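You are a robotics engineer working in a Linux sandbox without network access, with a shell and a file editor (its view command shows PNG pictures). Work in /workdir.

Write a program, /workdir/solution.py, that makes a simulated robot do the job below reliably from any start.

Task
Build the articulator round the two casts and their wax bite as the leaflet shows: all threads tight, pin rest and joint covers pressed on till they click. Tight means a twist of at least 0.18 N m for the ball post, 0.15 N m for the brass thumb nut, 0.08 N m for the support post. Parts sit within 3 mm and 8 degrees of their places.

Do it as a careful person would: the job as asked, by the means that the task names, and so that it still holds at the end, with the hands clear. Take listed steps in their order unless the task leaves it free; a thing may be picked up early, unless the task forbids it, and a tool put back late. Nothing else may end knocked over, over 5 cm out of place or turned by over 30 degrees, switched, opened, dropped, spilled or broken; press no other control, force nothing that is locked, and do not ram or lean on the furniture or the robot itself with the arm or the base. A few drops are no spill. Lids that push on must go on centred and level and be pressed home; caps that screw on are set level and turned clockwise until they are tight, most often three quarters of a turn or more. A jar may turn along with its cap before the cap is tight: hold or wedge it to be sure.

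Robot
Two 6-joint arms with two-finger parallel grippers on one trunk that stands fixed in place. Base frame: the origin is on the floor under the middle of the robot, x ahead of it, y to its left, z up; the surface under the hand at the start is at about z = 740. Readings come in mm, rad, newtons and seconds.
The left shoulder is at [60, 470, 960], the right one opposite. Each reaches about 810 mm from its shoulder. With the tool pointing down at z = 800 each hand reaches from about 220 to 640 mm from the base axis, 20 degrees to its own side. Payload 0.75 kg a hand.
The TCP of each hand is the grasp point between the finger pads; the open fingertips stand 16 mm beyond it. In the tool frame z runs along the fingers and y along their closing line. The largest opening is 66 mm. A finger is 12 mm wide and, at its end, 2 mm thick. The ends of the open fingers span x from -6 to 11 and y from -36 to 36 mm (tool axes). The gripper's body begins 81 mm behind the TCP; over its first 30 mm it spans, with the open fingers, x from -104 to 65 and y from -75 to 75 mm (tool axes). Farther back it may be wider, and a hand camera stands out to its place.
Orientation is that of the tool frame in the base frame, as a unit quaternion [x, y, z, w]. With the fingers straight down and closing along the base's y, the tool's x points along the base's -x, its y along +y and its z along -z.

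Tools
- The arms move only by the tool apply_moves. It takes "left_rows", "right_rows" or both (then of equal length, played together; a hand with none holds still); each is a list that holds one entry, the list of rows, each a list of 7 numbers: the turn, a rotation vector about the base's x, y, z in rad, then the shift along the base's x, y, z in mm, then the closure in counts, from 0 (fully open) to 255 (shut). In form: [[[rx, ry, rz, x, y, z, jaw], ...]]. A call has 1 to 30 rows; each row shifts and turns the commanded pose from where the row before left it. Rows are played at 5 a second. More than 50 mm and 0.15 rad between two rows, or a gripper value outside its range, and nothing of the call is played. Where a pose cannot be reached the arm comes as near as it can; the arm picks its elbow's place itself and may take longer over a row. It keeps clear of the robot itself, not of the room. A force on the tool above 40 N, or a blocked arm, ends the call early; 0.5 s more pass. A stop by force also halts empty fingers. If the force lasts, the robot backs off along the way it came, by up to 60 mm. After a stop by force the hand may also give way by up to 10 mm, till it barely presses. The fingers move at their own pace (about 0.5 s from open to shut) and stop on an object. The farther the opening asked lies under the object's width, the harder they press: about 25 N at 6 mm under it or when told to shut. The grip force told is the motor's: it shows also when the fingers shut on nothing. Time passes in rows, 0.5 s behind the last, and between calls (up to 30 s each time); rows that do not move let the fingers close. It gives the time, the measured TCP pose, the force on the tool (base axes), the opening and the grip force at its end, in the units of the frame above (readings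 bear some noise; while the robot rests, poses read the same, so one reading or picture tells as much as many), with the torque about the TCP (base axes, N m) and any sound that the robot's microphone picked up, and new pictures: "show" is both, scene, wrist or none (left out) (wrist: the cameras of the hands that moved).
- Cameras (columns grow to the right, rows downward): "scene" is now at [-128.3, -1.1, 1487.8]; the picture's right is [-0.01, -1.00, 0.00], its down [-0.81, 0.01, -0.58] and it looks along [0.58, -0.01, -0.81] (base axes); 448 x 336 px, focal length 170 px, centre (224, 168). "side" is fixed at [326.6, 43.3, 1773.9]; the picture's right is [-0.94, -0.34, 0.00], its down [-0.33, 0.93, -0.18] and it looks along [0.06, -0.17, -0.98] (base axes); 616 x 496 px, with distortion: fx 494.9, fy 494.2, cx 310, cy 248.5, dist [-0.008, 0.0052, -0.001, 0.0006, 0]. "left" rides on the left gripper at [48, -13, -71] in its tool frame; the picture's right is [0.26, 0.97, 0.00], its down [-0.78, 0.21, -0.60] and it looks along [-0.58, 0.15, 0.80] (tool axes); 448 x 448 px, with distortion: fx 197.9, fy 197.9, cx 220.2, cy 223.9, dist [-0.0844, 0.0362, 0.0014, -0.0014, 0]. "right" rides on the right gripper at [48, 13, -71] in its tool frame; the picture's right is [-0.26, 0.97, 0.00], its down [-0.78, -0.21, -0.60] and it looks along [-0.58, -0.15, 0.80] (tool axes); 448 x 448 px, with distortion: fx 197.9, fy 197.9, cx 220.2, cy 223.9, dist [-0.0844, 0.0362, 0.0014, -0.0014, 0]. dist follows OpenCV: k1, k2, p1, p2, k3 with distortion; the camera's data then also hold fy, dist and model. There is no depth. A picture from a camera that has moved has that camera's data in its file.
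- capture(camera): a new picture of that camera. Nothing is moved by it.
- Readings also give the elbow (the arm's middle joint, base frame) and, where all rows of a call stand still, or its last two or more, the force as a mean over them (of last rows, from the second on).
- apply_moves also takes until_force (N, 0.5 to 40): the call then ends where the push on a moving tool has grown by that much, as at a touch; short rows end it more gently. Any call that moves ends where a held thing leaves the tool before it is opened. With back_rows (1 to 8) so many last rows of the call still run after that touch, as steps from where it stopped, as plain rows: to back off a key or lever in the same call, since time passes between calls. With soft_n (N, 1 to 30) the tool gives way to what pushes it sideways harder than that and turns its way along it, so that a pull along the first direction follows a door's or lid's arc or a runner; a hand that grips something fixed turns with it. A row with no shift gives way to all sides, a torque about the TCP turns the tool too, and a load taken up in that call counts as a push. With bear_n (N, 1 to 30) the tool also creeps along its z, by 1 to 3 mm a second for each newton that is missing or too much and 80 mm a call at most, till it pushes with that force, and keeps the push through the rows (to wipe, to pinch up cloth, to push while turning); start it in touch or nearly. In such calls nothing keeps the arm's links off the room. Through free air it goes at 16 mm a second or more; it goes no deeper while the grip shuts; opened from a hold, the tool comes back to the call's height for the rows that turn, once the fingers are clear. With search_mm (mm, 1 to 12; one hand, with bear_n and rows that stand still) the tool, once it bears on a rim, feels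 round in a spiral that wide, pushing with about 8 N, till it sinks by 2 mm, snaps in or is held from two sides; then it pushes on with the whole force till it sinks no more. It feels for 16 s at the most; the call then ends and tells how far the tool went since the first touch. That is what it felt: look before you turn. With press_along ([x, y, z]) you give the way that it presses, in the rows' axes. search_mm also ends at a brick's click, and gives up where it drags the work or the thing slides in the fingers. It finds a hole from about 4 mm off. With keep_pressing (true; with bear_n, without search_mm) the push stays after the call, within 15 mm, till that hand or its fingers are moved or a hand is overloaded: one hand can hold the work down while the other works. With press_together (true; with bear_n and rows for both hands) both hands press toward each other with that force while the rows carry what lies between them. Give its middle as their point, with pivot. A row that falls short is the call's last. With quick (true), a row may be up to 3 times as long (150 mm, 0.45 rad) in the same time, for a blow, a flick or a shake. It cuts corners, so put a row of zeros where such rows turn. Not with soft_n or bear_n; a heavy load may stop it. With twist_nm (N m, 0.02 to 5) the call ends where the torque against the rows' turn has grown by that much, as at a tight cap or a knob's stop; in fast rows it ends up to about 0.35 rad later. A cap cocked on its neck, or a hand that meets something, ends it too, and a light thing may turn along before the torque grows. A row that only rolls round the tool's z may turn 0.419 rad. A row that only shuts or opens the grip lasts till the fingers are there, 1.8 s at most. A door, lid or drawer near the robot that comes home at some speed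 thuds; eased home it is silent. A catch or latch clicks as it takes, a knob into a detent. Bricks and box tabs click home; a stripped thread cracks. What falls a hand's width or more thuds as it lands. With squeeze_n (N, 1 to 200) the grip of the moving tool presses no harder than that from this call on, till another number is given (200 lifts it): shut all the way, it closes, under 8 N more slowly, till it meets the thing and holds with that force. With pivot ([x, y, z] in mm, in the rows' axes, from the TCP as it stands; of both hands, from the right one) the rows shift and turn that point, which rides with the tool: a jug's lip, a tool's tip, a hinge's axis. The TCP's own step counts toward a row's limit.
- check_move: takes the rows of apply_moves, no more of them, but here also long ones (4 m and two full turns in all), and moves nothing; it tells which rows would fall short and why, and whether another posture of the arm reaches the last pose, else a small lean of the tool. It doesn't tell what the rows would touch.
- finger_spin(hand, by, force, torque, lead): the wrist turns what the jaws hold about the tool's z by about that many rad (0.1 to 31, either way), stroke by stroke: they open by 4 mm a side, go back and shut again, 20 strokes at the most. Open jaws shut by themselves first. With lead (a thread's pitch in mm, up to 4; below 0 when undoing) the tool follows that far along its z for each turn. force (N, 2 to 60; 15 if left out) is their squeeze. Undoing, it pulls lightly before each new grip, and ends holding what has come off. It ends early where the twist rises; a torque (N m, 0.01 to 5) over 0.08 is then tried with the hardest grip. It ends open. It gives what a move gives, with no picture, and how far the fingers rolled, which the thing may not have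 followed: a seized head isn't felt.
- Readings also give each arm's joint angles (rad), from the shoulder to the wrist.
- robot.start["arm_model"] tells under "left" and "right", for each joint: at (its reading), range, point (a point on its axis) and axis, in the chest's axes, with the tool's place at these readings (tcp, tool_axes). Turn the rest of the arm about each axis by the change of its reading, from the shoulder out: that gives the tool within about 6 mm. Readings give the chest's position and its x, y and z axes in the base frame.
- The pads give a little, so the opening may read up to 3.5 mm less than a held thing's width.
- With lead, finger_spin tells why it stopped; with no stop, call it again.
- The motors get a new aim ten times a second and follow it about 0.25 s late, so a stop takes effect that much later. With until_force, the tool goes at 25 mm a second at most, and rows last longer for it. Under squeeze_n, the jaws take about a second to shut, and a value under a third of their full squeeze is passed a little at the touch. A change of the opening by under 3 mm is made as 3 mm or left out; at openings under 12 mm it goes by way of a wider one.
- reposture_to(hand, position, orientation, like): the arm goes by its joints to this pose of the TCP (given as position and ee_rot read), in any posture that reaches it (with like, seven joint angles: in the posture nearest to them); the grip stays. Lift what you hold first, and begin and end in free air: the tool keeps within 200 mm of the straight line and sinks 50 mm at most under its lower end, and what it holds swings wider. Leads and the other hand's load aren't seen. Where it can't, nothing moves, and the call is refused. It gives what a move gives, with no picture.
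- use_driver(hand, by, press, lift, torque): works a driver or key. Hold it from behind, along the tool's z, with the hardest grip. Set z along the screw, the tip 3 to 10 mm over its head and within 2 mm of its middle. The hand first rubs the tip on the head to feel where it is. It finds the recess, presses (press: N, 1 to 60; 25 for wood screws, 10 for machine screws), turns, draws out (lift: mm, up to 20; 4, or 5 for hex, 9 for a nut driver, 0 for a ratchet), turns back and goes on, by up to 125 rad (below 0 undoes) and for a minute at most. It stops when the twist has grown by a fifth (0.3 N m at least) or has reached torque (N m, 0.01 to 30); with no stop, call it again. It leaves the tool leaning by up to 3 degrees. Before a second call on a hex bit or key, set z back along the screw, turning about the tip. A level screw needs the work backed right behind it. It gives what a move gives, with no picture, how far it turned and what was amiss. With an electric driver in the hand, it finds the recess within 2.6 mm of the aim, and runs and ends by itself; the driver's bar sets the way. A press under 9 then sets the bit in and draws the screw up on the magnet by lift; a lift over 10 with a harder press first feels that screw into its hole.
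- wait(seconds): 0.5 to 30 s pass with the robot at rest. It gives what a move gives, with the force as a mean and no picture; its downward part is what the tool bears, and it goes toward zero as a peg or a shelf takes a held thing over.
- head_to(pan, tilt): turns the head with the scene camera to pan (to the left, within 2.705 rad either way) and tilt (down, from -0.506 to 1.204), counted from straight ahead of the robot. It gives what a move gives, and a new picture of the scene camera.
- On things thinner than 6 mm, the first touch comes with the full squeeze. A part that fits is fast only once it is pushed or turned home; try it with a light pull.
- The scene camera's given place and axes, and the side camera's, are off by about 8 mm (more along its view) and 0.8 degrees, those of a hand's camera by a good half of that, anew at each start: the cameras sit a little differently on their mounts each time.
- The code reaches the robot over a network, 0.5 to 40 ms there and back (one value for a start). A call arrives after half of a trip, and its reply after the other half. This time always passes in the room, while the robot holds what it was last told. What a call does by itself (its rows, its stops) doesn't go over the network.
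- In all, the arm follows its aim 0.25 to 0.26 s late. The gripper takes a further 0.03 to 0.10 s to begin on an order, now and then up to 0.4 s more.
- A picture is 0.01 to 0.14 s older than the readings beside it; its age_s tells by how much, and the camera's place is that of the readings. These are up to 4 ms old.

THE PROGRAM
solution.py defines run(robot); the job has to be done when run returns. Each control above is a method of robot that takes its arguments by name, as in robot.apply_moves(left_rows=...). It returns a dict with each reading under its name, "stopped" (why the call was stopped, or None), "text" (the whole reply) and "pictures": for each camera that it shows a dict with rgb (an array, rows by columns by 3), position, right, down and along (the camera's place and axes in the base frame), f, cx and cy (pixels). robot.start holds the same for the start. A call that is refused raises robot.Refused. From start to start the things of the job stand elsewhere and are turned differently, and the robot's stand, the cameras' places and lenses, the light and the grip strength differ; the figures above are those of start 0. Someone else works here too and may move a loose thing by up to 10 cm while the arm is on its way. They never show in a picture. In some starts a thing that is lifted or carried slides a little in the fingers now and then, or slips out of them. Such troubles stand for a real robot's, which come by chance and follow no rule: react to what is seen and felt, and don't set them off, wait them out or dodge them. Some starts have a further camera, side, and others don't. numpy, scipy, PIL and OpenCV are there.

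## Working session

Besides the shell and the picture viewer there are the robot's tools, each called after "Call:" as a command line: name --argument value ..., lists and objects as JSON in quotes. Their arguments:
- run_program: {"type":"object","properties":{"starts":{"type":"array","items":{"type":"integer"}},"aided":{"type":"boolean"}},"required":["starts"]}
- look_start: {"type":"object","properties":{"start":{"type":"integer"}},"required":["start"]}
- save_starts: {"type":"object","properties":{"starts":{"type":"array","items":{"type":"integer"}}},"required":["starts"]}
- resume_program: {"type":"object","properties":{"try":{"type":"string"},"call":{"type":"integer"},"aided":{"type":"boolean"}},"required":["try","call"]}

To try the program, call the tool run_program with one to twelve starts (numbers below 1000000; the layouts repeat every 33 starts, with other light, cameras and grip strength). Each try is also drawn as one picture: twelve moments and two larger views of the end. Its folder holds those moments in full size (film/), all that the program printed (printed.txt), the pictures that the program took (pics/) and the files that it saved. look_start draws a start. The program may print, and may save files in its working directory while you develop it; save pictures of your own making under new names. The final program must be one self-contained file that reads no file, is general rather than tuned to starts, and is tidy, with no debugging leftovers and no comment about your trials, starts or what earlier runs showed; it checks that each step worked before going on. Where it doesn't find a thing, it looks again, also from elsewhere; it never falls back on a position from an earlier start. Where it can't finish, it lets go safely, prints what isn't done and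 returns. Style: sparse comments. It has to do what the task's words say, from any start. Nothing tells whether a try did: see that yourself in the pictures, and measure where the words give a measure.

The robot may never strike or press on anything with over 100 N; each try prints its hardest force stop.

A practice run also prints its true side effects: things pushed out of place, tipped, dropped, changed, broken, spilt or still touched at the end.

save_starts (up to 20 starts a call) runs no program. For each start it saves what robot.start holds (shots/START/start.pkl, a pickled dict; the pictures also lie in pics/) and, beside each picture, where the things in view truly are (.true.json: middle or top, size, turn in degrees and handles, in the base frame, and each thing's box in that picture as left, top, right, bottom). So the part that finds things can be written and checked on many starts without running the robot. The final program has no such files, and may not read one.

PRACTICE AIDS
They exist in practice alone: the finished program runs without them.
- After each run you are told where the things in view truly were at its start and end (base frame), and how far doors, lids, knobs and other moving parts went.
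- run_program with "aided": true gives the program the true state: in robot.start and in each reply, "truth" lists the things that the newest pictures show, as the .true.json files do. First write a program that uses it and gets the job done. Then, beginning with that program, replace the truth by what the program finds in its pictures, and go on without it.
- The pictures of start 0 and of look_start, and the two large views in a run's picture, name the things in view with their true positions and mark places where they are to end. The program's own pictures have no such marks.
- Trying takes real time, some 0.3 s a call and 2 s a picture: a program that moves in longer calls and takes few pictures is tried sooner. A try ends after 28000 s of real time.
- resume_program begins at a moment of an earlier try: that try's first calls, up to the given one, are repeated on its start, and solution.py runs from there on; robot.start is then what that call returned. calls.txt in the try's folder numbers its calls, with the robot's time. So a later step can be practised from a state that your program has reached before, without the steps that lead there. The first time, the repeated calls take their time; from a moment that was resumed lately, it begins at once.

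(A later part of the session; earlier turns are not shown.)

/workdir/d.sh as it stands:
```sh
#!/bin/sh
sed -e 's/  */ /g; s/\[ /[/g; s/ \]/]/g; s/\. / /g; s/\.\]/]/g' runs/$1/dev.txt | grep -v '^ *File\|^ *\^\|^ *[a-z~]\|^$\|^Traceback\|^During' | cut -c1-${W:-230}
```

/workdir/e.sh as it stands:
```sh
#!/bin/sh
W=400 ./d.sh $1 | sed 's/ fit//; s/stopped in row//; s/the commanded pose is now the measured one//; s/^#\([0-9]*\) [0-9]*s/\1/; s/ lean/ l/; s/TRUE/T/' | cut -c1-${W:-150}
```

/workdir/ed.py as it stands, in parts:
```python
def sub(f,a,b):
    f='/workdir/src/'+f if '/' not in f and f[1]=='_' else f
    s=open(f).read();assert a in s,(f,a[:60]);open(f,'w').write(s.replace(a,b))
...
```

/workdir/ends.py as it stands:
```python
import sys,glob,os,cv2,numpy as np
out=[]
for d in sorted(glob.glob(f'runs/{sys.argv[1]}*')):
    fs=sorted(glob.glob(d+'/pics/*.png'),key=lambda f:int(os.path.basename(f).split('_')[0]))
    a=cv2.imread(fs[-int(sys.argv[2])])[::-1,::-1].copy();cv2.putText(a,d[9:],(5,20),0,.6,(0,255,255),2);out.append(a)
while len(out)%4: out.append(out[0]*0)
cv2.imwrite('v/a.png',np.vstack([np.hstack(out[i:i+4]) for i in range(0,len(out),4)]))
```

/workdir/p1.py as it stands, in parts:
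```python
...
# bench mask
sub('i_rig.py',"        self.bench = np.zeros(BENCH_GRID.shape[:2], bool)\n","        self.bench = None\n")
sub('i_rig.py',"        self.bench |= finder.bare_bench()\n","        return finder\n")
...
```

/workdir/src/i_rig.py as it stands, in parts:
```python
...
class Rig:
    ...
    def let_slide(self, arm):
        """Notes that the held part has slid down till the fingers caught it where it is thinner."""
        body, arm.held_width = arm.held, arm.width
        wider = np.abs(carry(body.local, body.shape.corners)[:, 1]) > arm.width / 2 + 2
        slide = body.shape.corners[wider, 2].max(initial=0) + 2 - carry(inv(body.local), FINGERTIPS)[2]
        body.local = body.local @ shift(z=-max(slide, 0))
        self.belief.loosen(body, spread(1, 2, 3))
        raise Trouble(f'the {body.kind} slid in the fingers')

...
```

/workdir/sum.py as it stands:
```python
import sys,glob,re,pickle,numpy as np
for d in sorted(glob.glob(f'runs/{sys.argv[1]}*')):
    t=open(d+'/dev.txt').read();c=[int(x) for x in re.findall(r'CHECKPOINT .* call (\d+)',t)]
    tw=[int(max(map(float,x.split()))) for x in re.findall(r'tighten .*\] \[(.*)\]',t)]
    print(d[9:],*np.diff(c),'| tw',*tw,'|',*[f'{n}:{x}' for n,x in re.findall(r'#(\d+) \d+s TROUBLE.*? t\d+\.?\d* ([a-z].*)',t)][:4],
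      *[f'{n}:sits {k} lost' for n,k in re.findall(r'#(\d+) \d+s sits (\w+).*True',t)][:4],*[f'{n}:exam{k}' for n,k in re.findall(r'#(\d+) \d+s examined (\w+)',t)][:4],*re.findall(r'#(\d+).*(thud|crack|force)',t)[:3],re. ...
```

```bash
cd /workdir; W=130 ./e.sh 050_start170 | grep -v " aim " | head -12
```

```text
76 TROUBLE pillar 0.95 W[478.9 189.5 746] y-92.2 t0.0 the ball slid in the fingers
81 down ball 0.65 W[363.8 -124.5 744.8] y-94.4 t1.1 r w9.9 l4 F[-1 0 12]
83 left ball 0.72 W[361.6 -128.6 743.8] y-94.6 t2.5 r w21.9 l5 F[-1 -1 -5]
85 base goal [382.5 -119.5] -131.23 ['ball', 'ball']
87 hover ball 0.77 W[361.5 -128.5 742.7] y-94.0 t2.3 r w40.9 l3 F[2 1 3]
91 shut ball 0.83 W[362.2 -127.7 741.1] y-92.6 t1.9 r w24.6 l2 F[-3 -3 1]
92 lifted ball 0.85 W[362.7 -128.1 771.2] y-92.4 t2.0 r w24.6 l2 F[0 -0 -5] False
96 down ball 0.88 W[331.7 -280 740.7] y-109.6 t0.4 r w24.6 l0 F[-1 -5 12]
98 left ball 0.79 W[331.8 -279.9 740] y-109.5 t0.0 r w36.6 l1 F[-1 -0 -5]
100 hover ball 0.65 W[410.9 -197 740.2] y-93.7 t0.2 r w41.4 l1 F[2 1 4]
105 shut ball 0.76 W[411.5 -196.7 740.2] y-94.9 t0.2 r w24.6 l0 F[7 6 0]
106 lifted ball 0.76 W[411.5 -196.6 769.6] y-96.0 t0.3 r w24.6 l0 F[-1 -1 -5] False
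```

```bash
cd /workdir; python - <<'E'
from ed import sub
sub('i_rig.py',".max(initial=0) + 2 - carry",".max(initial=0) + 5 - carry")
E
sh mk.sh ex5.py; rm -rf src_051; cp -r src src_051
```

```text
(no output)
```

Call:
run_program --starts '[178,179,180,181,182,183,184,185,186,187,188,189]'

```text
start 178: the program ran to its end; ended at 1918 s after 845 calls; force stops 0; side effects: none; picture: runs/051_start178/film.png
truly, at the start (base frame, mm): articulator base middle [540.0, -165.0, 794.0], turned -92.0 degrees; pillar middle [528.0, 185.0, 781.0], turned -90.0 degrees; pillar middle [476.0, 185.0, 781.0], turned -90.0 degrees; cross bar middle [369.0, 75.0, 746.0], turned -92.0 degrees; green mounting plate middle [342.0, -395.0, 747.0], turned -87.0 degrees; plaster block middle [553.0, -304.0, 751.0], turned -109.0 degrees; lower cast middle [452.0, -409.0, 752.0], turned -89.0 degrees; wax bite middle [332.0, -225.0, 745.0], turned -102.0 degrees; upper cast middle [453.0, -318.0, 754.0], turned -114.0 degrees; plaster block middle [458.0, -553.0, 751.0], turned -123.0 degrees; red mounting plate middle [629.0, -436.0, 756.0], turned -91.0 degrees; upper arm middle [526.0, 28.0, 751.0], turned -86.0 degrees; guide pin middle [579.0, 186.0, 812.0], turned -90.0 degrees; ball post middle [341.0, -35.0, 758.0], turned -113.0 degrees; ball post middle [364.0, -135.0, 758.0], turned -63.0 degrees; pin rest middle [410.0, -225.0, 748.0], turned -89.0 degrees
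truly, at the end (base frame, mm): articulator base middle [389.0, -130.0, 794.0], turned -120.0 degrees; pillar middle [420.0, -210.0, 790.0], turned -150.0 degrees; pillar middle [474.0, -115.0, 790.0], turned -172.0 degrees; cross bar middle [447.0, -162.0, 831.0], turned -120.0 degrees; green mounting plate middle [390.0, -131.0, 762.0], turned -120.0 degrees; plaster block middle [390.0, -131.0, 844.0], turned -120.0 degrees; lower cast middle [390.0, -131.0, 794.0], turned -120.0 degrees; wax bite middle [386.0, -129.0, 807.0], turned -120.0 degrees; upper cast middle [390.0, -131.0, 823.0], turned -119.0 degrees; plaster block middle [390.0, -131.0, 776.0], turned -120.0 degrees; red mounting plate middle [389.0, -131.0, 866.0], turned -120.0 degrees; upper arm middle [391.0, -132.0, 871.0], turned -120.0 degrees; guide pin middle [337.0, -100.0, 837.0], turned -141.0 degrees; ball post middle [420.0, -211.0, 855.0], turned -172.0 degrees; ball post middle [474.0, -115.0, 855.0], turned -67.0 degrees; pin rest middle [337.0, -100.0, 763.0], turned -105.0 degrees
[] 845 calls 87 cpu

start 179: the program ran to its end; ended at 2066 s after 881 calls; force stops 0; side effects: none; picture: runs/051_start179/film.png
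truly, at the start (base frame, mm): articulator base middle [535.0, -162.0, 794.0], turned -102.0 degrees; pillar middle [528.0, 185.0, 781.0], turned -90.0 degrees; pillar middle [476.0, 185.0, 781.0], turned -90.0 degrees; cross bar middle [359.0, 4.0, 746.0], turned -72.0 degrees; green mounting plate middle [369.0, -423.0, 747.0], turned -88.0 degrees; plaster block middle [563.0, -308.0, 751.0], turned -96.0 degrees; lower cast middle [459.0, -423.0, 752.0], turned -100.0 degrees; wax bite middle [362.0, -323.0, 745.0], turned -89.0 degrees; upper cast middle [460.0, -318.0, 754.0], turned -110.0 degrees; plaster block middle [475.0, -519.0, 751.0], turned -72.0 degrees; red mounting plate middle [586.0, -446.0, 756.0], turned -72.0 degrees; upper arm middle [506.0, 67.0, 751.0], turned -97.0 degrees; guide pin middle [579.0, 186.0, 812.0], turned -90.0 degrees; ball post middle [411.0, -146.0, 758.0], turned -91.0 degrees; ball post middle [345.0, -106.0, 758.0], turned -94.0 degrees; pin rest middle [350.0, -202.0, 748.0], turned -98.0 degrees
truly, at the end (base frame, mm): articulator base middle [386.0, -137.0, 794.0], turned -119.0 degrees; pillar middle [417.0, -217.0, 790.0], turned -146.0 degrees; pillar middle [471.0, -122.0, 790.0], turned 174.0 degrees; cross bar middle [444.0, -169.0, 831.0], turned -119.0 degrees; green mounting plate middle [387.0, -138.0, 762.0], turned -119.0 degrees; plaster block middle [387.0, -137.0, 844.0], turned -121.0 degrees; lower cast middle [386.0, -139.0, 794.0], turned -119.0 degrees; wax bite middle [383.0, -136.0, 807.0], turned -119.0 degrees; upper cast middle [387.0, -138.0, 823.0], turned -120.0 degrees; plaster block middle [386.0, -138.0, 776.0], turned -119.0 degrees; red mounting plate middle [387.0, -137.0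, 866.0], turned -121.0 degrees; upper arm middle [389.0, -138.0, 871.0], turned -120.0 degrees; guide pin middle [333.0, -107.0, 837.0], turned -108.0 degrees; ball post middle [417.0, -217.0, 855.0], turned -77.0 degrees; ball post middle [470.0, -121.0, 855.0], turned -108.0 degrees; pin rest middle [333.0, -108.0, 763.0], turned -134.0 degrees
[] 881 calls 92 cpu

start 180: the program ran to its end; ended at 2043 s after 871 calls; force stops 0; side effects: none; picture: runs/051_start180/film.png
truly, at the start (base frame, mm): articulator base middle [580.0, -180.0, 794.0], turned -86.0 degrees; pillar middle [528.0, 185.0, 781.0], turned -90.0 degrees; pillar middle [476.0, 185.0, 781.0], turned -90.0 degrees; cross bar middle [390.0, 22.0, 746.0], turned -115.0 degrees; green mounting plate middle [388.0, -412.0, 747.0], turned -96.0 degrees; plaster block middle [565.0, -322.0, 751.0], turned -91.0 degrees; lower cast middle [475.0, -419.0, 752.0], turned -93.0 degrees; wax bite middle [392.0, -314.0, 745.0], turned -53.0 degrees; upper cast middle [482.0, -317.0, 754.0], turned -94.0 degrees; plaster block middle [481.0, -553.0, 751.0], turned -128.0 degrees; red mounting plate middle [574.0, -424.0, 756.0], turned -116.0 degrees; upper arm middle [572.0, 49.0, 751.0], turned -64.0 degrees; guide pin middle [579.0, 186.0, 812.0], turned -90.0 degrees; ball post middle [409.0, -88.0, 758.0], turned -128.0 degrees; ball post middle [431.0, -174.0, 758.0], turned -91.0 degrees; pin rest middle [334.0, -168.0, 748.0], turned -61.0 degrees
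truly, at the end (base frame, mm): articulator base middle [391.0, -121.0, 794.0], turned -124.0 degrees; pillar middle [416.0, -203.0, 790.0], turned 168.0 degrees; pillar middle [477.0, -112.0, 790.0], turned -170.0 degrees; cross bar middle [447.0, -157.0, 831.0], turned -124.0 degrees; green mounting plate middle [393.0, -122.0, 762.0], turned -124.0 degrees; plaster block middle [392.0, -123.0, 844.0], turned -124.0 degrees; lower cast middle [393.0, -123.0, 794.0], turned -124.0 degrees; wax bite middle [389.0, -121.0, 807.0], turned -124.0 degrees; upper cast middle [392.0, -123.0, 823.0], turned -125.0 degrees; plaster block middle [393.0, -122.0, 776.0], turned -124.0 degrees; red mounting plate middle [392.0, -122.0, 866.0], turned -124.0 degrees; upper arm middle [393.0, -122.0, 871.0], turned -124.0 degrees; guide pin middle [341.0, -87.0, 837.0], turned -108.0 degrees; ball post middle [477.0, -111.0, 855.0], turned -135.0 degrees; ball post middle [416.0, -203.0, 855.0], turned -81.0 degrees; pin rest middle [341.0, -87.0, 763.0], turned -111.0 degrees
[] 871 calls 91 cpu

start 181: the program ran to its end; ended at 2246 s after 948 calls; force stops 0; side effects: none; picture: runs/051_start181/film.png
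truly, at the start (base frame, mm): articulator base middle [562.0, -146.0, 794.0], turned -113.0 degrees; pillar middle [528.0, 185.0, 781.0], turned -90.0 degrees; pillar middle [476.0, 185.0, 781.0], turned -90.0 degrees; cross bar middle [405.0, 98.0, 746.0], turned -95.0 degrees; green mounting plate middle [353.0, -410.0, 747.0], turned -91.0 degrees; plaster block middle [546.0, -341.0, 751.0], turned -88.0 degrees; lower cast middle [475.0, -422.0, 752.0], turned -109.0 degrees; wax bite middle [349.0, -245.0, 745.0], turned -105.0 degrees; upper cast middle [454.0, -291.0, 754.0], turned -86.0 degrees; plaster block middle [475.0, -558.0, 751.0], turned -73.0 degrees; red mounting plate middle [605.0, -432.0, 756.0], turned -67.0 degrees; upper arm middle [599.0, 68.0, 751.0], turned -93.0 degrees; guide pin middle [579.0, 186.0, 812.0], turned -90.0 degrees; ball post middle [388.0, -92.0, 758.0], turned -73.0 degrees; ball post middle [344.0, -169.0, 758.0], turned -83.0 degrees; pin rest middle [409.0, -144.0, 748.0], turned -84.0 degrees
truly, at the end (base frame, mm): articulator base middle [362.0, -69.0, 794.0], turned -139.0 degrees; pillar middle [365.0, -155.0, 790.0], turned -167.0 degrees; pillar middle [447.0, -83.0, 790.0], turned -86.0 degrees; cross bar middle [405.0, -118.0, 831.0], turned -139.0 degrees; green mounting plate middle [363.0, -70.0, 762.0], turned 41.0 degrees; plaster block middle [361.0, -70.0, 844.0], turned -141.0 degrees; lower cast middle [362.0, -70.0, 794.0], turned -139.0 degrees; wax bite middle [358.0, -67.0, 807.0], turned -139.0 degrees; upper cast middle [362.0, -70.0, 823.0], turned -140.0 degrees; plaster block middle [362.0, -70.0, 776.0], turned -139.0 degrees; red mounting plate middle [361.0, -70.0, 866.0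], turned -140.0 degrees; upper arm middle [363.0, -71.0, 871.0], turned -139.0 degrees; guide pin middle [322.0, -23.0, 837.0], turned -133.0 degrees; ball post middle [364.0, -155.0, 855.0], turned -77.0 degrees; ball post middle [447.0, -83.0, 855.0], turned -129.0 degrees; pin rest middle [323.0, -23.0, 763.0], turned -157.0 degrees
[] 948 calls 112 cpu

start 182: the program ran to its end; ended at 1959 s after 864 calls; force stops 0; side effects: none; picture: runs/051_start182/film.png
truly, at the start (base frame, mm): articulator base middle [535.0, -165.0, 794.0], turned -88.0 degrees; pillar middle [528.0, 185.0, 781.0], turned -90.0 degrees; pillar middle [476.0, 185.0, 781.0], turned -90.0 degrees; cross bar middle [358.0, 9.0, 746.0], turned -55.0 degrees; green mounting plate middle [359.0, -424.0, 747.0], turned -82.0 degrees; plaster block middle [544.0, -317.0, 751.0], turned -98.0 degrees; lower cast middle [458.0, -422.0, 752.0], turned -82.0 degrees; wax bite middle [325.0, -308.0, 745.0], turned -87.0 degrees; upper cast middle [452.0, -303.0, 754.0], turned -87.0 degrees; plaster block middle [463.0, -543.0, 751.0], turned -81.0 degrees; red mounting plate middle [613.0, -419.0, 756.0], turned -96.0 degrees; upper arm middle [570.0, 35.0, 751.0], turned -120.0 degrees; guide pin middle [579.0, 186.0, 812.0], turned -90.0 degrees; ball post middle [406.0, -144.0, 758.0], turned -91.0 degrees; ball post middle [323.0, -167.0, 758.0], turned -57.0 degrees; pin rest middle [401.0, -238.0, 748.0], turned -96.0 degrees
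truly, at the end (base frame, mm): articulator base middle [384.0, -127.0, 794.0], turned -105.0 degrees; pillar middle [435.0, -198.0, 790.0], turned -104.0 degrees; pillar middle [462.0, -92.0, 790.0], turned -164.0 degrees; cross bar middle [448.0, -145.0, 831.0], turned -105.0 degrees; green mounting plate middle [386.0, -128.0, 762.0], turned -105.0 degrees; plaster block middle [384.0, -129.0, 844.0], turned -106.0 degrees; lower cast middle [385.0, -129.0, 794.0], turned -106.0 degrees; wax bite middle [380.0, -128.0, 807.0], turned -107.0 degrees; upper cast middle [385.0, -130.0, 823.0], turned -107.0 degrees; plaster block middle [385.0, -129.0, 776.0], turned -105.0 degrees; red mounting plate middle [384.0, -129.0, 866.0], turned -105.0 degrees; upper arm middle [387.0, -129.0, 871.0], turned -105.0 degrees; guide pin middle [326.0, -112.0, 837.0], turned -136.0 degrees; ball post middle [434.0, -198.0, 855.0], turned -82.0 degrees; ball post middle [463.0, -92.0, 855.0], turned -48.0 degrees; pin rest middle [326.0, -112.0, 763.0], turned -49.0 degrees
[] 864 calls 81 cpu

start 183: the program ran to its end; ended at 1962 s after 839 calls; force stops 0; side effects: none; picture: runs/051_start183/film.png
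truly, at the start (base frame, mm): articulator base middle [510.0, -145.0, 794.0], turned -87.0 degrees; pillar middle [528.0, 185.0, 781.0], turned -90.0 degrees; pillar middle [476.0, 185.0, 781.0], turned -90.0 degrees; cross bar middle [313.0, -4.0, 746.0], turned -91.0 degrees; green mounting plate middle [334.0, -401.0, 747.0], turned -83.0 degrees; plaster block middle [558.0, -328.0, 751.0], turned -103.0 degrees; lower cast middle [473.0, -415.0, 752.0], turned -80.0 degrees; wax bite middle [357.0, -313.0, 745.0], turned -77.0 degrees; upper cast middle [473.0, -283.0, 754.0], turned -67.0 degrees; plaster block middle [499.0, -539.0, 751.0], turned -110.0 degrees; red mounting plate middle [593.0, -449.0, 756.0], turned -77.0 degrees; upper arm middle [499.0, 27.0, 751.0], turned -81.0 degrees; guide pin middle [579.0, 186.0, 812.0], turned -90.0 degrees; ball post middle [366.0, -80.0, 758.0], turned -86.0 degrees; ball post middle [373.0, -125.0, 758.0], turned -89.0 degrees; pin rest middle [384.0, -227.0, 748.0], turned -94.0 degrees
truly, at the end (base frame, mm): articulator base middle [378.0, -75.0, 794.0], turned -129.0 degrees; pillar middle [394.0, -159.0, 790.0], turned -180.0 degrees; pillar middle [464.0, -75.0, 790.0], turned -158.0 degrees; cross bar middle [429.0, -118.0, 831.0], turned -129.0 degrees; green mounting plate middle [379.0, -76.0, 762.0], turned -129.0 degrees; plaster block middle [378.0, -75.0, 844.0], turned -129.0 degrees; lower cast middle [378.0, -76.0, 794.0], turned -129.0 degrees; wax bite middle [374.0, -73.0, 807.0], turned -130.0 degrees; upper cast middle [378.0, -75.0, 823.0], turned -130.0 degrees; plaster block middle [378.0, -76.0, 776.0], turned -129.0 degrees; red mounting plate middle [378.0, -75.0, 866.0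], turned 51.0 degrees; upper arm middle [380.0, -76.0, 871.0], turned -129.0 degrees; guide pin middle [332.0, -36.0, 837.0], turned -129.0 degrees; ball post middle [464.0, -74.0, 855.0], turned -31.0 degrees; ball post middle [394.0, -159.0, 855.0], turned -121.0 degrees; pin rest middle [331.0, -36.0, 763.0], turned -140.0 degrees
[] 839 calls 86 cpu

start 184: the program ran to its end; ended at 1972 s after 841 calls; force stops 0; side effects: none; picture: runs/051_start184/film.png
truly, at the start (base frame, mm): articulator base middle [530.0, -160.0, 794.0], turned -95.0 degrees; pillar middle [528.0, 185.0, 781.0], turned -90.0 degrees; pillar middle [476.0, 185.0, 781.0], turned -90.0 degrees; cross bar middle [351.0, 61.0, 746.0], turned -84.0 degrees; green mounting plate middle [343.0, -413.0, 747.0], turned -77.0 degrees; plaster block middle [579.0, -308.0, 751.0], turned -78.0 degrees; lower cast middle [457.0, -411.0, 752.0], turned -91.0 degrees; wax bite middle [364.0, -317.0, 745.0], turned -108.0 degrees; upper cast middle [498.0, -336.0, 754.0], turned -88.0 degrees; plaster block middle [490.0, -547.0, 751.0], turned -78.0 degrees; red mounting plate middle [581.0, -446.0, 756.0], turned -78.0 degrees; upper arm middle [512.0, 35.0, 751.0], turned -68.0 degrees; guide pin middle [579.0, 186.0, 812.0], turned -90.0 degrees; ball post middle [332.0, -106.0, 758.0], turned -80.0 degrees; ball post middle [346.0, -155.0, 758.0], turned -84.0 degrees; pin rest middle [390.0, -236.0, 748.0], turned -81.0 degrees
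truly, at the end (base frame, mm): articulator base middle [367.0, -100.0, 794.0], turned -139.0 degrees; pillar middle [369.0, -186.0, 790.0], turned -111.0 degrees; pillar middle [452.0, -114.0, 790.0], turned -168.0 degrees; cross bar middle [411.0, -149.0, 831.0], turned -139.0 degrees; green mounting plate middle [368.0, -101.0, 762.0], turned -140.0 degrees; plaster block middle [369.0, -101.0, 844.0], turned -141.0 degrees; lower cast middle [368.0, -102.0, 794.0], turned -141.0 degrees; wax bite middle [366.0, -98.0, 807.0], turned -141.0 degrees; upper cast middle [369.0, -102.0, 823.0], turned -140.0 degrees; plaster block middle [368.0, -102.0, 776.0], turned -140.0 degrees; red mounting plate middle [369.0, -101.0, 866.0], turned 39.0 degrees; upper arm middle [370.0, -101.0, 871.0], turned -140.0 degrees; guide pin middle [329.0, -53.0, 837.0], turned -127.0 degrees; ball post middle [369.0, -186.0, 855.0], turned -130.0 degrees; ball post middle [452.0, -114.0, 855.0], turned -100.0 degrees; pin rest middle [327.0, -54.0, 763.0], turned -143.0 degrees
[] 841 calls 89 cpu

start 185: the program ran to its end; ended at 1934 s after 832 calls; force stops 0; side effects: none; picture: runs/051_start185/film.png
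truly, at the start (base frame, mm): articulator base middle [517.0, -197.0, 794.0], turned -85.0 degrees; pillar middle [528.0, 185.0, 781.0], turned -90.0 degrees; pillar middle [476.0, 185.0, 781.0], turned -90.0 degrees; cross bar middle [429.0, 15.0, 746.0], turned -61.0 degrees; green mounting plate middle [323.0, -411.0, 747.0], turned -90.0 degrees; plaster block middle [560.0, -334.0, 751.0], turned -89.0 degrees; lower cast middle [475.0, -415.0, 752.0], turned -90.0 degrees; wax bite middle [389.0, -331.0, 745.0], turned -94.0 degrees; upper cast middle [463.0, -338.0, 754.0], turned -95.0 degrees; plaster block middle [491.0, -531.0, 751.0], turned -99.0 degrees; red mounting plate middle [629.0, -448.0, 756.0], turned -73.0 degrees; upper arm middle [582.0, 40.0, 751.0], turned -83.0 degrees; guide pin middle [579.0, 186.0, 812.0], turned -90.0 degrees; ball post middle [347.0, -91.0, 758.0], turned -56.0 degrees; ball post middle [352.0, -148.0, 758.0], turned -90.0 degrees; pin rest middle [315.0, -246.0, 748.0], turned -89.0 degrees
truly, at the end (base frame, mm): articulator base middle [362.0, -93.0, 794.0], turned -142.0 degrees; pillar middle [358.0, -178.0, 790.0], turned -176.0 degrees; pillar middle [445.0, -111.0, 790.0], turned -157.0 degrees; cross bar middle [402.0, -144.0, 831.0], turned 37.0 degrees; green mounting plate middle [363.0, -94.0, 762.0], turned -143.0 degrees; plaster block middle [362.0, -95.0, 844.0], turned -143.0 degrees; lower cast middle [363.0, -94.0, 794.0], turned -144.0 degrees; wax bite middle [360.0, -90.0, 807.0], turned -143.0 degrees; upper cast middle [362.0, -94.0, 823.0], turned -143.0 degrees; plaster block middle [363.0, -94.0, 776.0], turned -143.0 degrees; red mounting plate middle [362.0, -95.0, 866.0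], turned 37.0 degrees; upper arm middle [363.0, -95.0, 871.0], turned -143.0 degrees; guide pin middle [325.0, -45.0, 837.0], turned -128.0 degrees; ball post middle [359.0, -179.0, 855.0], turned -75.0 degrees; ball post middle [446.0, -112.0, 855.0], turned -121.0 degrees; pin rest middle [325.0, -45.0, 763.0], turned -146.0 degrees
[] 832 calls 82 cpu

start 186: the program ran to its end; ended at 1926 s after 844 calls; force stops 0; side effects: none; picture: runs/051_start186/film.png
truly, at the start (base frame, mm): articulator base middle [515.0, -151.0, 794.0], turned -61.0 degrees; pillar middle [528.0, 185.0, 781.0], turned -90.0 degrees; pillar middle [476.0, 185.0, 781.0], turned -90.0 degrees; cross bar middle [396.0, 58.0, 746.0], turned -74.0 degrees; green mounting plate middle [380.0, -415.0, 747.0], turned -90.0 degrees; plaster block middle [558.0, -324.0, 751.0], turned -89.0 degrees; lower cast middle [455.0, -396.0, 752.0], turned -101.0 degrees; wax bite middle [354.0, -308.0, 745.0], turned -106.0 degrees; upper cast middle [451.0, -301.0, 754.0], turned -92.0 degrees; plaster block middle [494.0, -531.0, 751.0], turned -65.0 degrees; red mounting plate middle [592.0, -418.0, 756.0], turned -96.0 degrees; upper arm middle [547.0, 63.0, 751.0], turned -98.0 degrees; guide pin middle [579.0, 186.0, 812.0], turned -90.0 degrees; ball post middle [326.0, -89.0, 758.0], turned -83.0 degrees; ball post middle [376.0, -59.0, 758.0], turned -94.0 degrees; pin rest middle [342.0, -236.0, 748.0], turned -96.0 degrees
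truly, at the end (base frame, mm): articulator base middle [388.0, -142.0, 794.0], turned -101.0 degrees; pillar middle [441.0, -209.0, 790.0], turned -135.0 degrees; pillar middle [463.0, -101.0, 790.0], turned -162.0 degrees; cross bar middle [452.0, -154.0, 831.0], turned -101.0 degrees; green mounting plate middle [389.0, -142.0, 762.0], turned -102.0 degrees; plaster block middle [388.0, -143.0, 844.0], turned -102.0 degrees; lower cast middle [388.0, -142.0, 794.0], turned -103.0 degrees; wax bite middle [383.0, -141.0, 807.0], turned -102.0 degrees; upper cast middle [388.0, -142.0, 823.0], turned -102.0 degrees; plaster block middle [388.0, -142.0, 776.0], turned -103.0 degrees; red mounting plate middle [388.0, -143.0, 866.0], turned -102.0 degrees; upper arm middle [390.0, -143.0, 871.0], turned -102.0 degrees; guide pin middle [327.0, -129.0, 837.0], turned -101.0 degrees; ball post middle [442.0, -209.0, 855.0], turned -85.0 degrees; ball post middle [464.0, -101.0, 855.0], turned -102.0 degrees; pin rest middle [328.0, -130.0, 763.0], turned -172.0 degrees
[] 844 calls 93 cpu

start 187: the program ran to its end; ended at 1991 s after 845 calls; force stops 0; side effects: none; picture: runs/051_start187/film.png
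truly, at the start (base frame, mm): articulator base middle [504.0, -157.0, 794.0], turned -85.0 degrees; pillar middle [528.0, 185.0, 781.0], turned -90.0 degrees; pillar middle [476.0, 185.0, 781.0], turned -90.0 degrees; cross bar middle [409.0, 25.0, 746.0], turned -114.0 degrees; green mounting plate middle [333.0, -439.0, 747.0], turned -100.0 degrees; plaster block middle [565.0, -330.0, 751.0], turned -104.0 degrees; lower cast middle [486.0, -418.0, 752.0], turned -97.0 degrees; wax bite middle [357.0, -316.0, 745.0], turned -112.0 degrees; upper cast middle [460.0, -328.0, 754.0], turned -94.0 degrees; plaster block middle [477.0, -503.0, 751.0], turned -73.0 degrees; red mounting plate middle [582.0, -427.0, 756.0], turned -70.0 degrees; upper arm middle [563.0, 53.0, 751.0], turned -88.0 degrees; guide pin middle [579.0, 186.0, 812.0], turned -90.0 degrees; ball post middle [373.0, -99.0, 758.0], turned -75.0 degrees; ball post middle [380.0, -164.0, 758.0], turned -56.0 degrees; pin rest middle [320.0, -222.0, 748.0], turned -100.0 degrees
truly, at the end (base frame, mm): articulator base middle [380.0, -128.0, 794.0], turned -122.0 degrees; pillar middle [408.0, -209.0, 790.0], turned 135.0 degrees; pillar middle [465.0, -116.0, 790.0], turned -167.0 degrees; cross bar middle [437.0, -163.0, 831.0], turned -122.0 degrees; green mounting plate middle [382.0, -129.0, 762.0], turned -122.0 degrees; plaster block middle [381.0, -129.0, 844.0], turned -121.0 degrees; lower cast middle [382.0, -130.0, 794.0], turned -122.0 degrees; wax bite middle [378.0, -128.0, 807.0], turned -122.0 degrees; upper cast middle [381.0, -130.0, 823.0], turned -121.0 degrees; plaster block middle [382.0, -130.0, 776.0], turned -122.0 degrees; red mounting plate middle [381.0,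 -130.0, 866.0], turned 58.0 degrees; upper arm middle [382.0, -129.0, 871.0], turned -122.0 degrees; guide pin middle [328.0, -96.0, 837.0], turned -103.0 degrees; ball post middle [466.0, -116.0, 855.0], turned -80.0 degrees; ball post middle [408.0, -209.0, 855.0], turned -48.0 degrees; pin rest middle [329.0, -96.0, 763.0], turned -156.0 degrees
[] 845 calls 85 cpu

start 188: the program ran to its end; ended at 2198 s after 945 calls; force stops 0; side effects: none; picture: runs/051_start188/film.png
truly, at the start (base frame, mm): articulator base middle [536.0, -185.0, 794.0], turned -93.0 degrees; pillar middle [528.0, 185.0, 781.0], turned -90.0 degrees; pillar middle [476.0, 185.0, 781.0], turned -90.0 degrees; cross bar middle [368.0, 39.0, 746.0], turned -116.0 degrees; green mounting plate middle [354.0, -402.0, 747.0], turned -82.0 degrees; plaster block middle [570.0, -322.0, 751.0], turned -94.0 degrees; lower cast middle [473.0, -425.0, 752.0], turned -82.0 degrees; wax bite middle [383.0, -316.0, 745.0], turned -77.0 degrees; upper cast middle [465.0, -335.0, 754.0], turned -77.0 degrees; plaster block middle [502.0, -560.0, 751.0], turned -112.0 degrees; red mounting plate middle [631.0, -423.0, 756.0], turned -109.0 degrees; upper arm middle [593.0, 27.0, 751.0], turned -83.0 degrees; guide pin middle [579.0, 186.0, 812.0], turned -90.0 degrees; ball post middle [350.0, -66.0, 758.0], turned -101.0 degrees; ball post middle [438.0, -77.0, 758.0], turned -93.0 degrees; pin rest middle [380.0, -243.0, 748.0], turned -125.0 degrees
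truly, at the end (base frame, mm): articulator base middle [374.0, -124.0, 794.0], turned -130.0 degrees; pillar middle [389.0, -208.0, 790.0], turned 168.0 degrees; pillar middle [460.0, -125.0, 790.0], turned -175.0 degrees; cross bar middle [425.0, -166.0, 831.0], turned -130.0 degrees; green mounting plate middle [375.0, -125.0, 762.0], turned -130.0 degrees; plaster block middle [375.0, -125.0, 844.0], turned -130.0 degrees; lower cast middle [376.0, -126.0, 794.0], turned -131.0 degrees; wax bite middle [372.0, -123.0, 807.0], turned -131.0 degrees; upper cast middle [375.0, -125.0, 823.0], turned -130.0 degrees; plaster block middle [375.0, -125.0, 776.0], turned -131.0 degrees; red mounting plate middle [375.0, -125.0, 866.0], turned -131.0 degrees; upper arm middle [377.0, -125.0, 871.0], turned -130.0 degrees; guide pin middle [328.0, -84.0, 837.0], turned -132.0 degrees; ball post middle [389.0, -209.0, 855.0], turned 155.0 degrees; ball post middle [460.0, -125.0, 855.0], turned -45.0 degrees; pin rest middle [328.0, -85.0, 763.0], turned 142.0 degrees
[] 945 calls 97 cpu

start 189: the program ran to its end; ended at 2025 s after 888 calls; force stops 0; side effects: none; picture: runs/051_start189/film.png
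truly, at the start (base frame, mm): articulator base middle [485.0, -186.0, 794.0], turned -91.0 degrees; pillar middle [528.0, 185.0, 781.0], turned -90.0 degrees; pillar middle [476.0, 185.0, 781.0], turned -90.0 degrees; cross bar middle [379.0, 57.0, 746.0], turned -117.0 degrees; green mounting plate middle [325.0, -396.0, 747.0], turned -91.0 degrees; plaster block middle [566.0, -324.0, 751.0], turned -77.0 degrees; lower cast middle [495.0, -433.0, 752.0], turned -95.0 degrees; wax bite middle [374.0, -318.0, 745.0], turned -81.0 degrees; upper cast middle [459.0, -335.0, 754.0], turned -93.0 degrees; plaster block middle [511.0, -541.0, 751.0], turned -80.0 degrees; red mounting plate middle [615.0, -415.0, 756.0], turned -92.0 degrees; upper arm middle [557.0, 2.0, 751.0], turned -103.0 degrees; guide pin middle [579.0, 186.0, 812.0], turned -90.0 degrees; ball post middle [394.0, -80.0, 758.0], turned -94.0 degrees; ball post middle [334.0, -83.0, 758.0], turned -75.0 degrees; pin rest middle [326.0, -179.0, 748.0], turned -102.0 degrees
truly, at the end (base frame, mm): articulator base middle [367.0, -95.0, 794.0], turned -128.0 degrees; pillar middle [385.0, -179.0, 790.0], turned -110.0 degrees; pillar middle [453.0, -93.0, 790.0], turned -157.0 degrees; cross bar middle [419.0, -136.0, 831.0], turned -128.0 degrees; green mounting plate middle [368.0, -96.0, 762.0], turned -129.0 degrees; plaster block middle [368.0, -96.0, 844.0], turned -131.0 degrees; lower cast middle [368.0, -96.0, 794.0], turned -131.0 degrees; wax bite middle [364.0, -93.0, 807.0], turned -132.0 degrees; upper cast middle [368.0, -96.0, 823.0], turned -132.0 degrees; plaster block middle [368.0, -96.0, 776.0], turned -130.0 degrees; red mounting plate middle [368.0, -96.0, 866.0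], turned 48.0 degrees; upper arm middle [369.0, -96.0, 871.0], turned -128.0 degrees; guide pin middle [319.0, -57.0, 837.0], turned -146.0 degrees; ball post middle [453.0, -92.0, 855.0], turned -74.0 degrees; ball post middle [385.0, -179.0, 855.0], turned -78.0 degrees; pin rest middle [319.0, -58.0, 763.0], turned -145.0 degrees
[] 888 calls 86 cpu
```

```bash
cd /workdir; python sum.py 051
```

```text
start178 18 100 46 19 78 77 62 18 15 14 16 14 17 32 110 66 77 23 19 | tw 27 25 24 14 | 
start179 24 88 45 18 78 74 15 19 15 15 17 16 21 36 144 86 79 18 26 | tw 30 27 18 15 | 
start180 18 112 40 30 90 75 18 19 17 22 18 23 21 34 109 86 74 23 22 | tw 29 33 21 14 | 88:the base slipped out 225:the ball slid in the fingers 
start181 24 153 34 58 69 81 17 22 20 32 15 17 19 59 104 69 76 32 27 | tw 28 25 25 15 | 53:the ball slipped out 151:lost sight of the pillar over its seat 505:the wax slipped out 611:the arm slipped out 63:examball 
start182 22 100 47 29 78 76 38 18 19 17 17 14 16 37 111 75 80 33 17 | tw 24 31 23 15 | 
start183 20 121 31 28 62 69 18 16 15 16 20 13 19 49 114 92 74 22 16 | tw 26 30 24 16 | 483:the arm slipped out ('482', 'thud') 
start184 20 76 44 33 74 72 19 16 17 18 17 18 23 38 103 88 74 29 17 | tw 29 26 24 15 | 
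start185 18 94 29 24 93 74 16 19 19 19 18 20 19 37 106 59 75 23 46 | tw 21 33 28 25 14 | 
start186 32 84 44 39 87 77 19 18 15 15 15 14 19 42 103 78 76 24 23 | tw 21 29 28 29 20 | 
start187 29 79 40 21 71 77 21 18 16 16 14 13 19 38 147 80 76 21 29 | tw 26 29 23 16 | 
start188 26 116 44 55 73 83 24 20 16 16 18 16 18 36 151 78 76 36 23 | tw 29 28 22 14 | 102:the base slipped out 
start189 52 80 40 23 77 91 36 18 18 17 14 19 22 50 111 72 77 32 19 | tw 28 22 23 18 | 298:the ball slid in the fingers 392:the green slipped out 552:the arm slipped out 399:examgreen ('391', 'thud') 
```

```bash
cd /workdir; for s in 180 188; do W=130 ./e.sh 051_start$s | grep -B2 "base slipped"; done;  W=170 ./e.sh 051_start179 | awk '/CHECKPOINT step 14/{f=1} /CHECKPOINT step 15/{f=0} f' | tail -4; python ends.py 051 1
```

```text
86 shut rest 0.95 B[0.1 -62.6 14.9] y-15.5 t0.6 r w33.0 l0 F[-1 -1 4]
 #87 apply_moves {} STOP  25 (right hand): the held thing left the tool;  []
88 TROUBLE pillar None W[475.5 187.5 746] y-87.6 t0.0 the base slipped out
100 shut rest 0.96 B[0.1 -62.6 15] y-44.2 t0.3 r w32.8 l0 F[-5 -2 2]
 #101 apply_moves {} STOP  20 (right hand): the held thing left the tool;  []
102 TROUBLE pillar None W[474.9 187.1 746.1] y-93.2 t0.0 the base slipped out
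644 stroke nut 0.63 B[1.3 0.3 130.9] y93.9 t2.2 r w28.3 l0 F[3 2 5] -2.28 -0.2
652 regrip nut 0.62 B[1.8 -0.8 130.4] y94.6 t2.2 r w29.0 l0 F[2 2 0]
667 tighten r w29.0 l0 F[2 2 19] [0 8.1 6.1 5.8 8.4 6.6 5.4 17.9 14.7 12.2 11.1 18.9 18.7 18.4 16.9]
670 SEATED nut 0.47 B[1.8 -1.2 131] y94.2 t1.4 r w40.9 l0 F[-1 1 -4] 0.5 0.48
```

View /workdir/v/a.png

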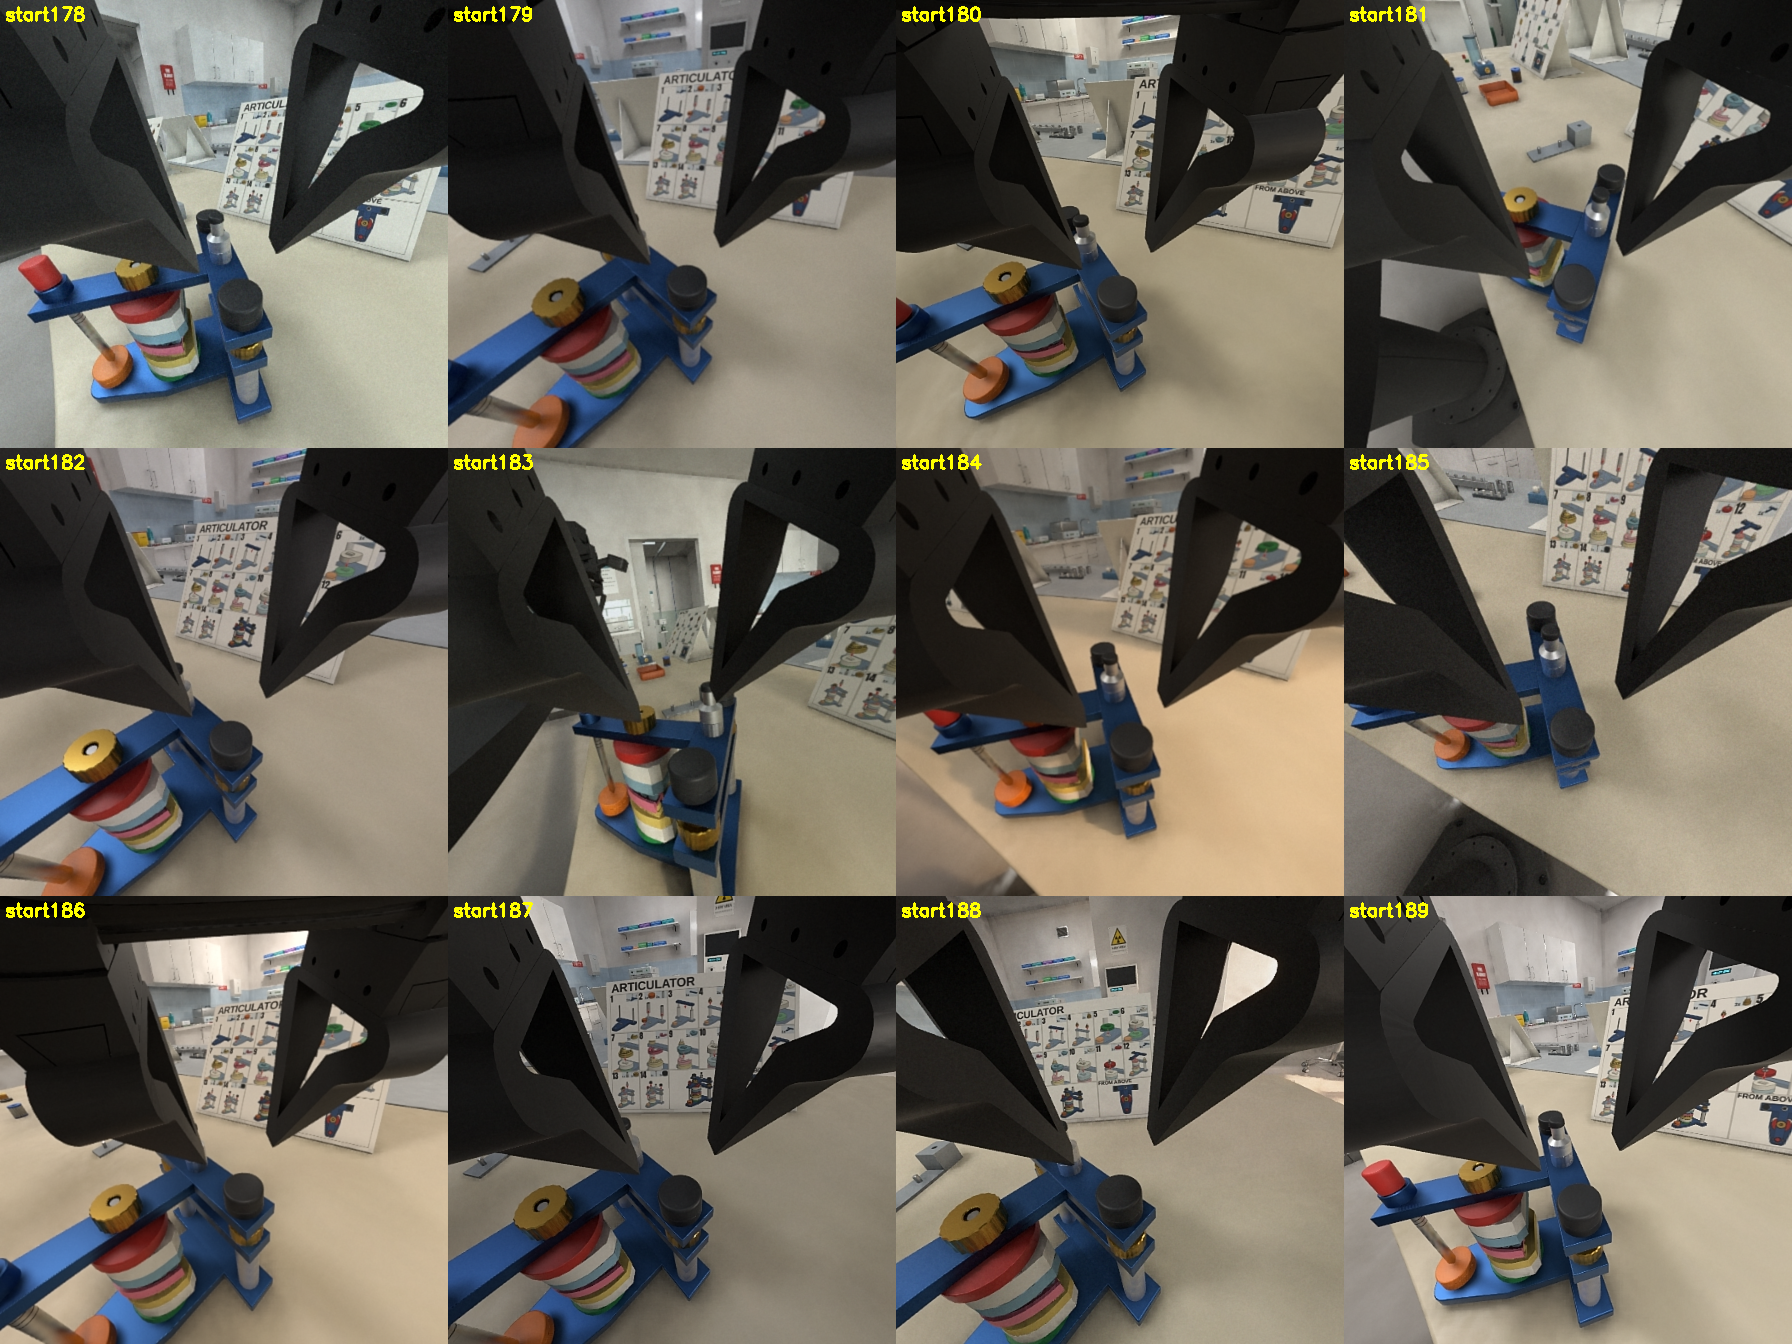

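```bash
cd /workdir; cat mk.sh; wc -l src/*; grep -n "DEBUG\|self\.note\|def note\|\.note(" src/*.py | wc -l; diff -r src src_051 && echo same
```

```text
cat src/[a-z]_*.py devtail.py $1 > solution.py && python -c "import runpy;runpy.run_path('solution.py')['run']"
   116 src/a_geometry.py
    91 src/b_solids.py
   101 src/c_parts.py
   263 src/d_picture.py
   137 src/e_arm.py
   329 src/f_belief.py
   250 src/g_finder.py
   192 src/h_planner.py
   174 src/i_rig.py
   220 src/j_handling.py
   609 src/k_job.py
  2482 total
24
same
```

```bash
cd /workdir; grep -n "DEBUG\|self\.note\|def note\|\.note(" src/*.py | cut -c1-170
```

```text
src/g_finder.py:171:        if DEBUG and own.any(): print('   shine', np.percentile(self.brightness[box][own], (10, 50, 90)), np.median(self.brightness[box][ring]))
src/g_finder.py:192:                    if DEBUG: print('   try', kind, np.round(body.pose[:2, 3]), round(np.arccos(body.pose[2, 2]) / DEG), round(score, 2), marks)
src/g_finder.py:250:DEBUG = False
src/j_handling.py:15:    def note(self, *a):
src/j_handling.py:88:            self.note('examined', arm, body, np.arccos(body.pose[2, 2]) / DEG, body.lost)
src/j_handling.py:111:            self.note('hover', arm, body)
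src/j_handling.py:124:        self.note('lifted', arm, body, body.lost)
src/j_handling.py:139:            self.note('aim', arm, body, miss)
src/j_handling.py:144:                self.note('shut', arm, body)
src/j_handling.py:175:        self.note('down', arm, body)
src/j_handling.py:177:        self.note('left', arm, body)
src/j_handling.py:196:        self.note('tow', arm, body)
src/k_job.py:133:            self.note('base goal', None, None, way[-1][:2, 3], yaw_of(way[-1]) / DEG, [b.kind for b in self.in_the_way(way)])
src/k_job.py:236:        self.note('over' if options.get('look') or lookers else 'in', arm, body, *self.offset(body, self.goal(step, spin)), float(height))
src/k_job.py:306:                self.note('guide', None, guide)
src/k_job.py:348:            self.note('stroke', arm, body, arm.q[5], self.twist(arm))
src/k_job.py:378:            self.note('regrip', arm, body)
src/k_job.py:391:        self.note('tighten', arm, None, np.array(twists) * 100)
src/k_job.py:429:        self.note('squared', arm, block)
src/k_job.py:457:            self.note('push', arm, None, force, arm.pose[:3, 3])
src/k_job.py:478:            self.note('sits', arm, body, aside, height, body.lost)
src/k_job.py:530:        self.note('SEATED', arm, body, *self.offset(body, self.goal(step, spin)))
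src/k_job.py:551:        self.note('SEATED', arm, body, *self.offset(body, self.goal(step, np.eye(4))))
src/k_job.py:581:                self.note('TROUBLE', None, body, trouble)
```

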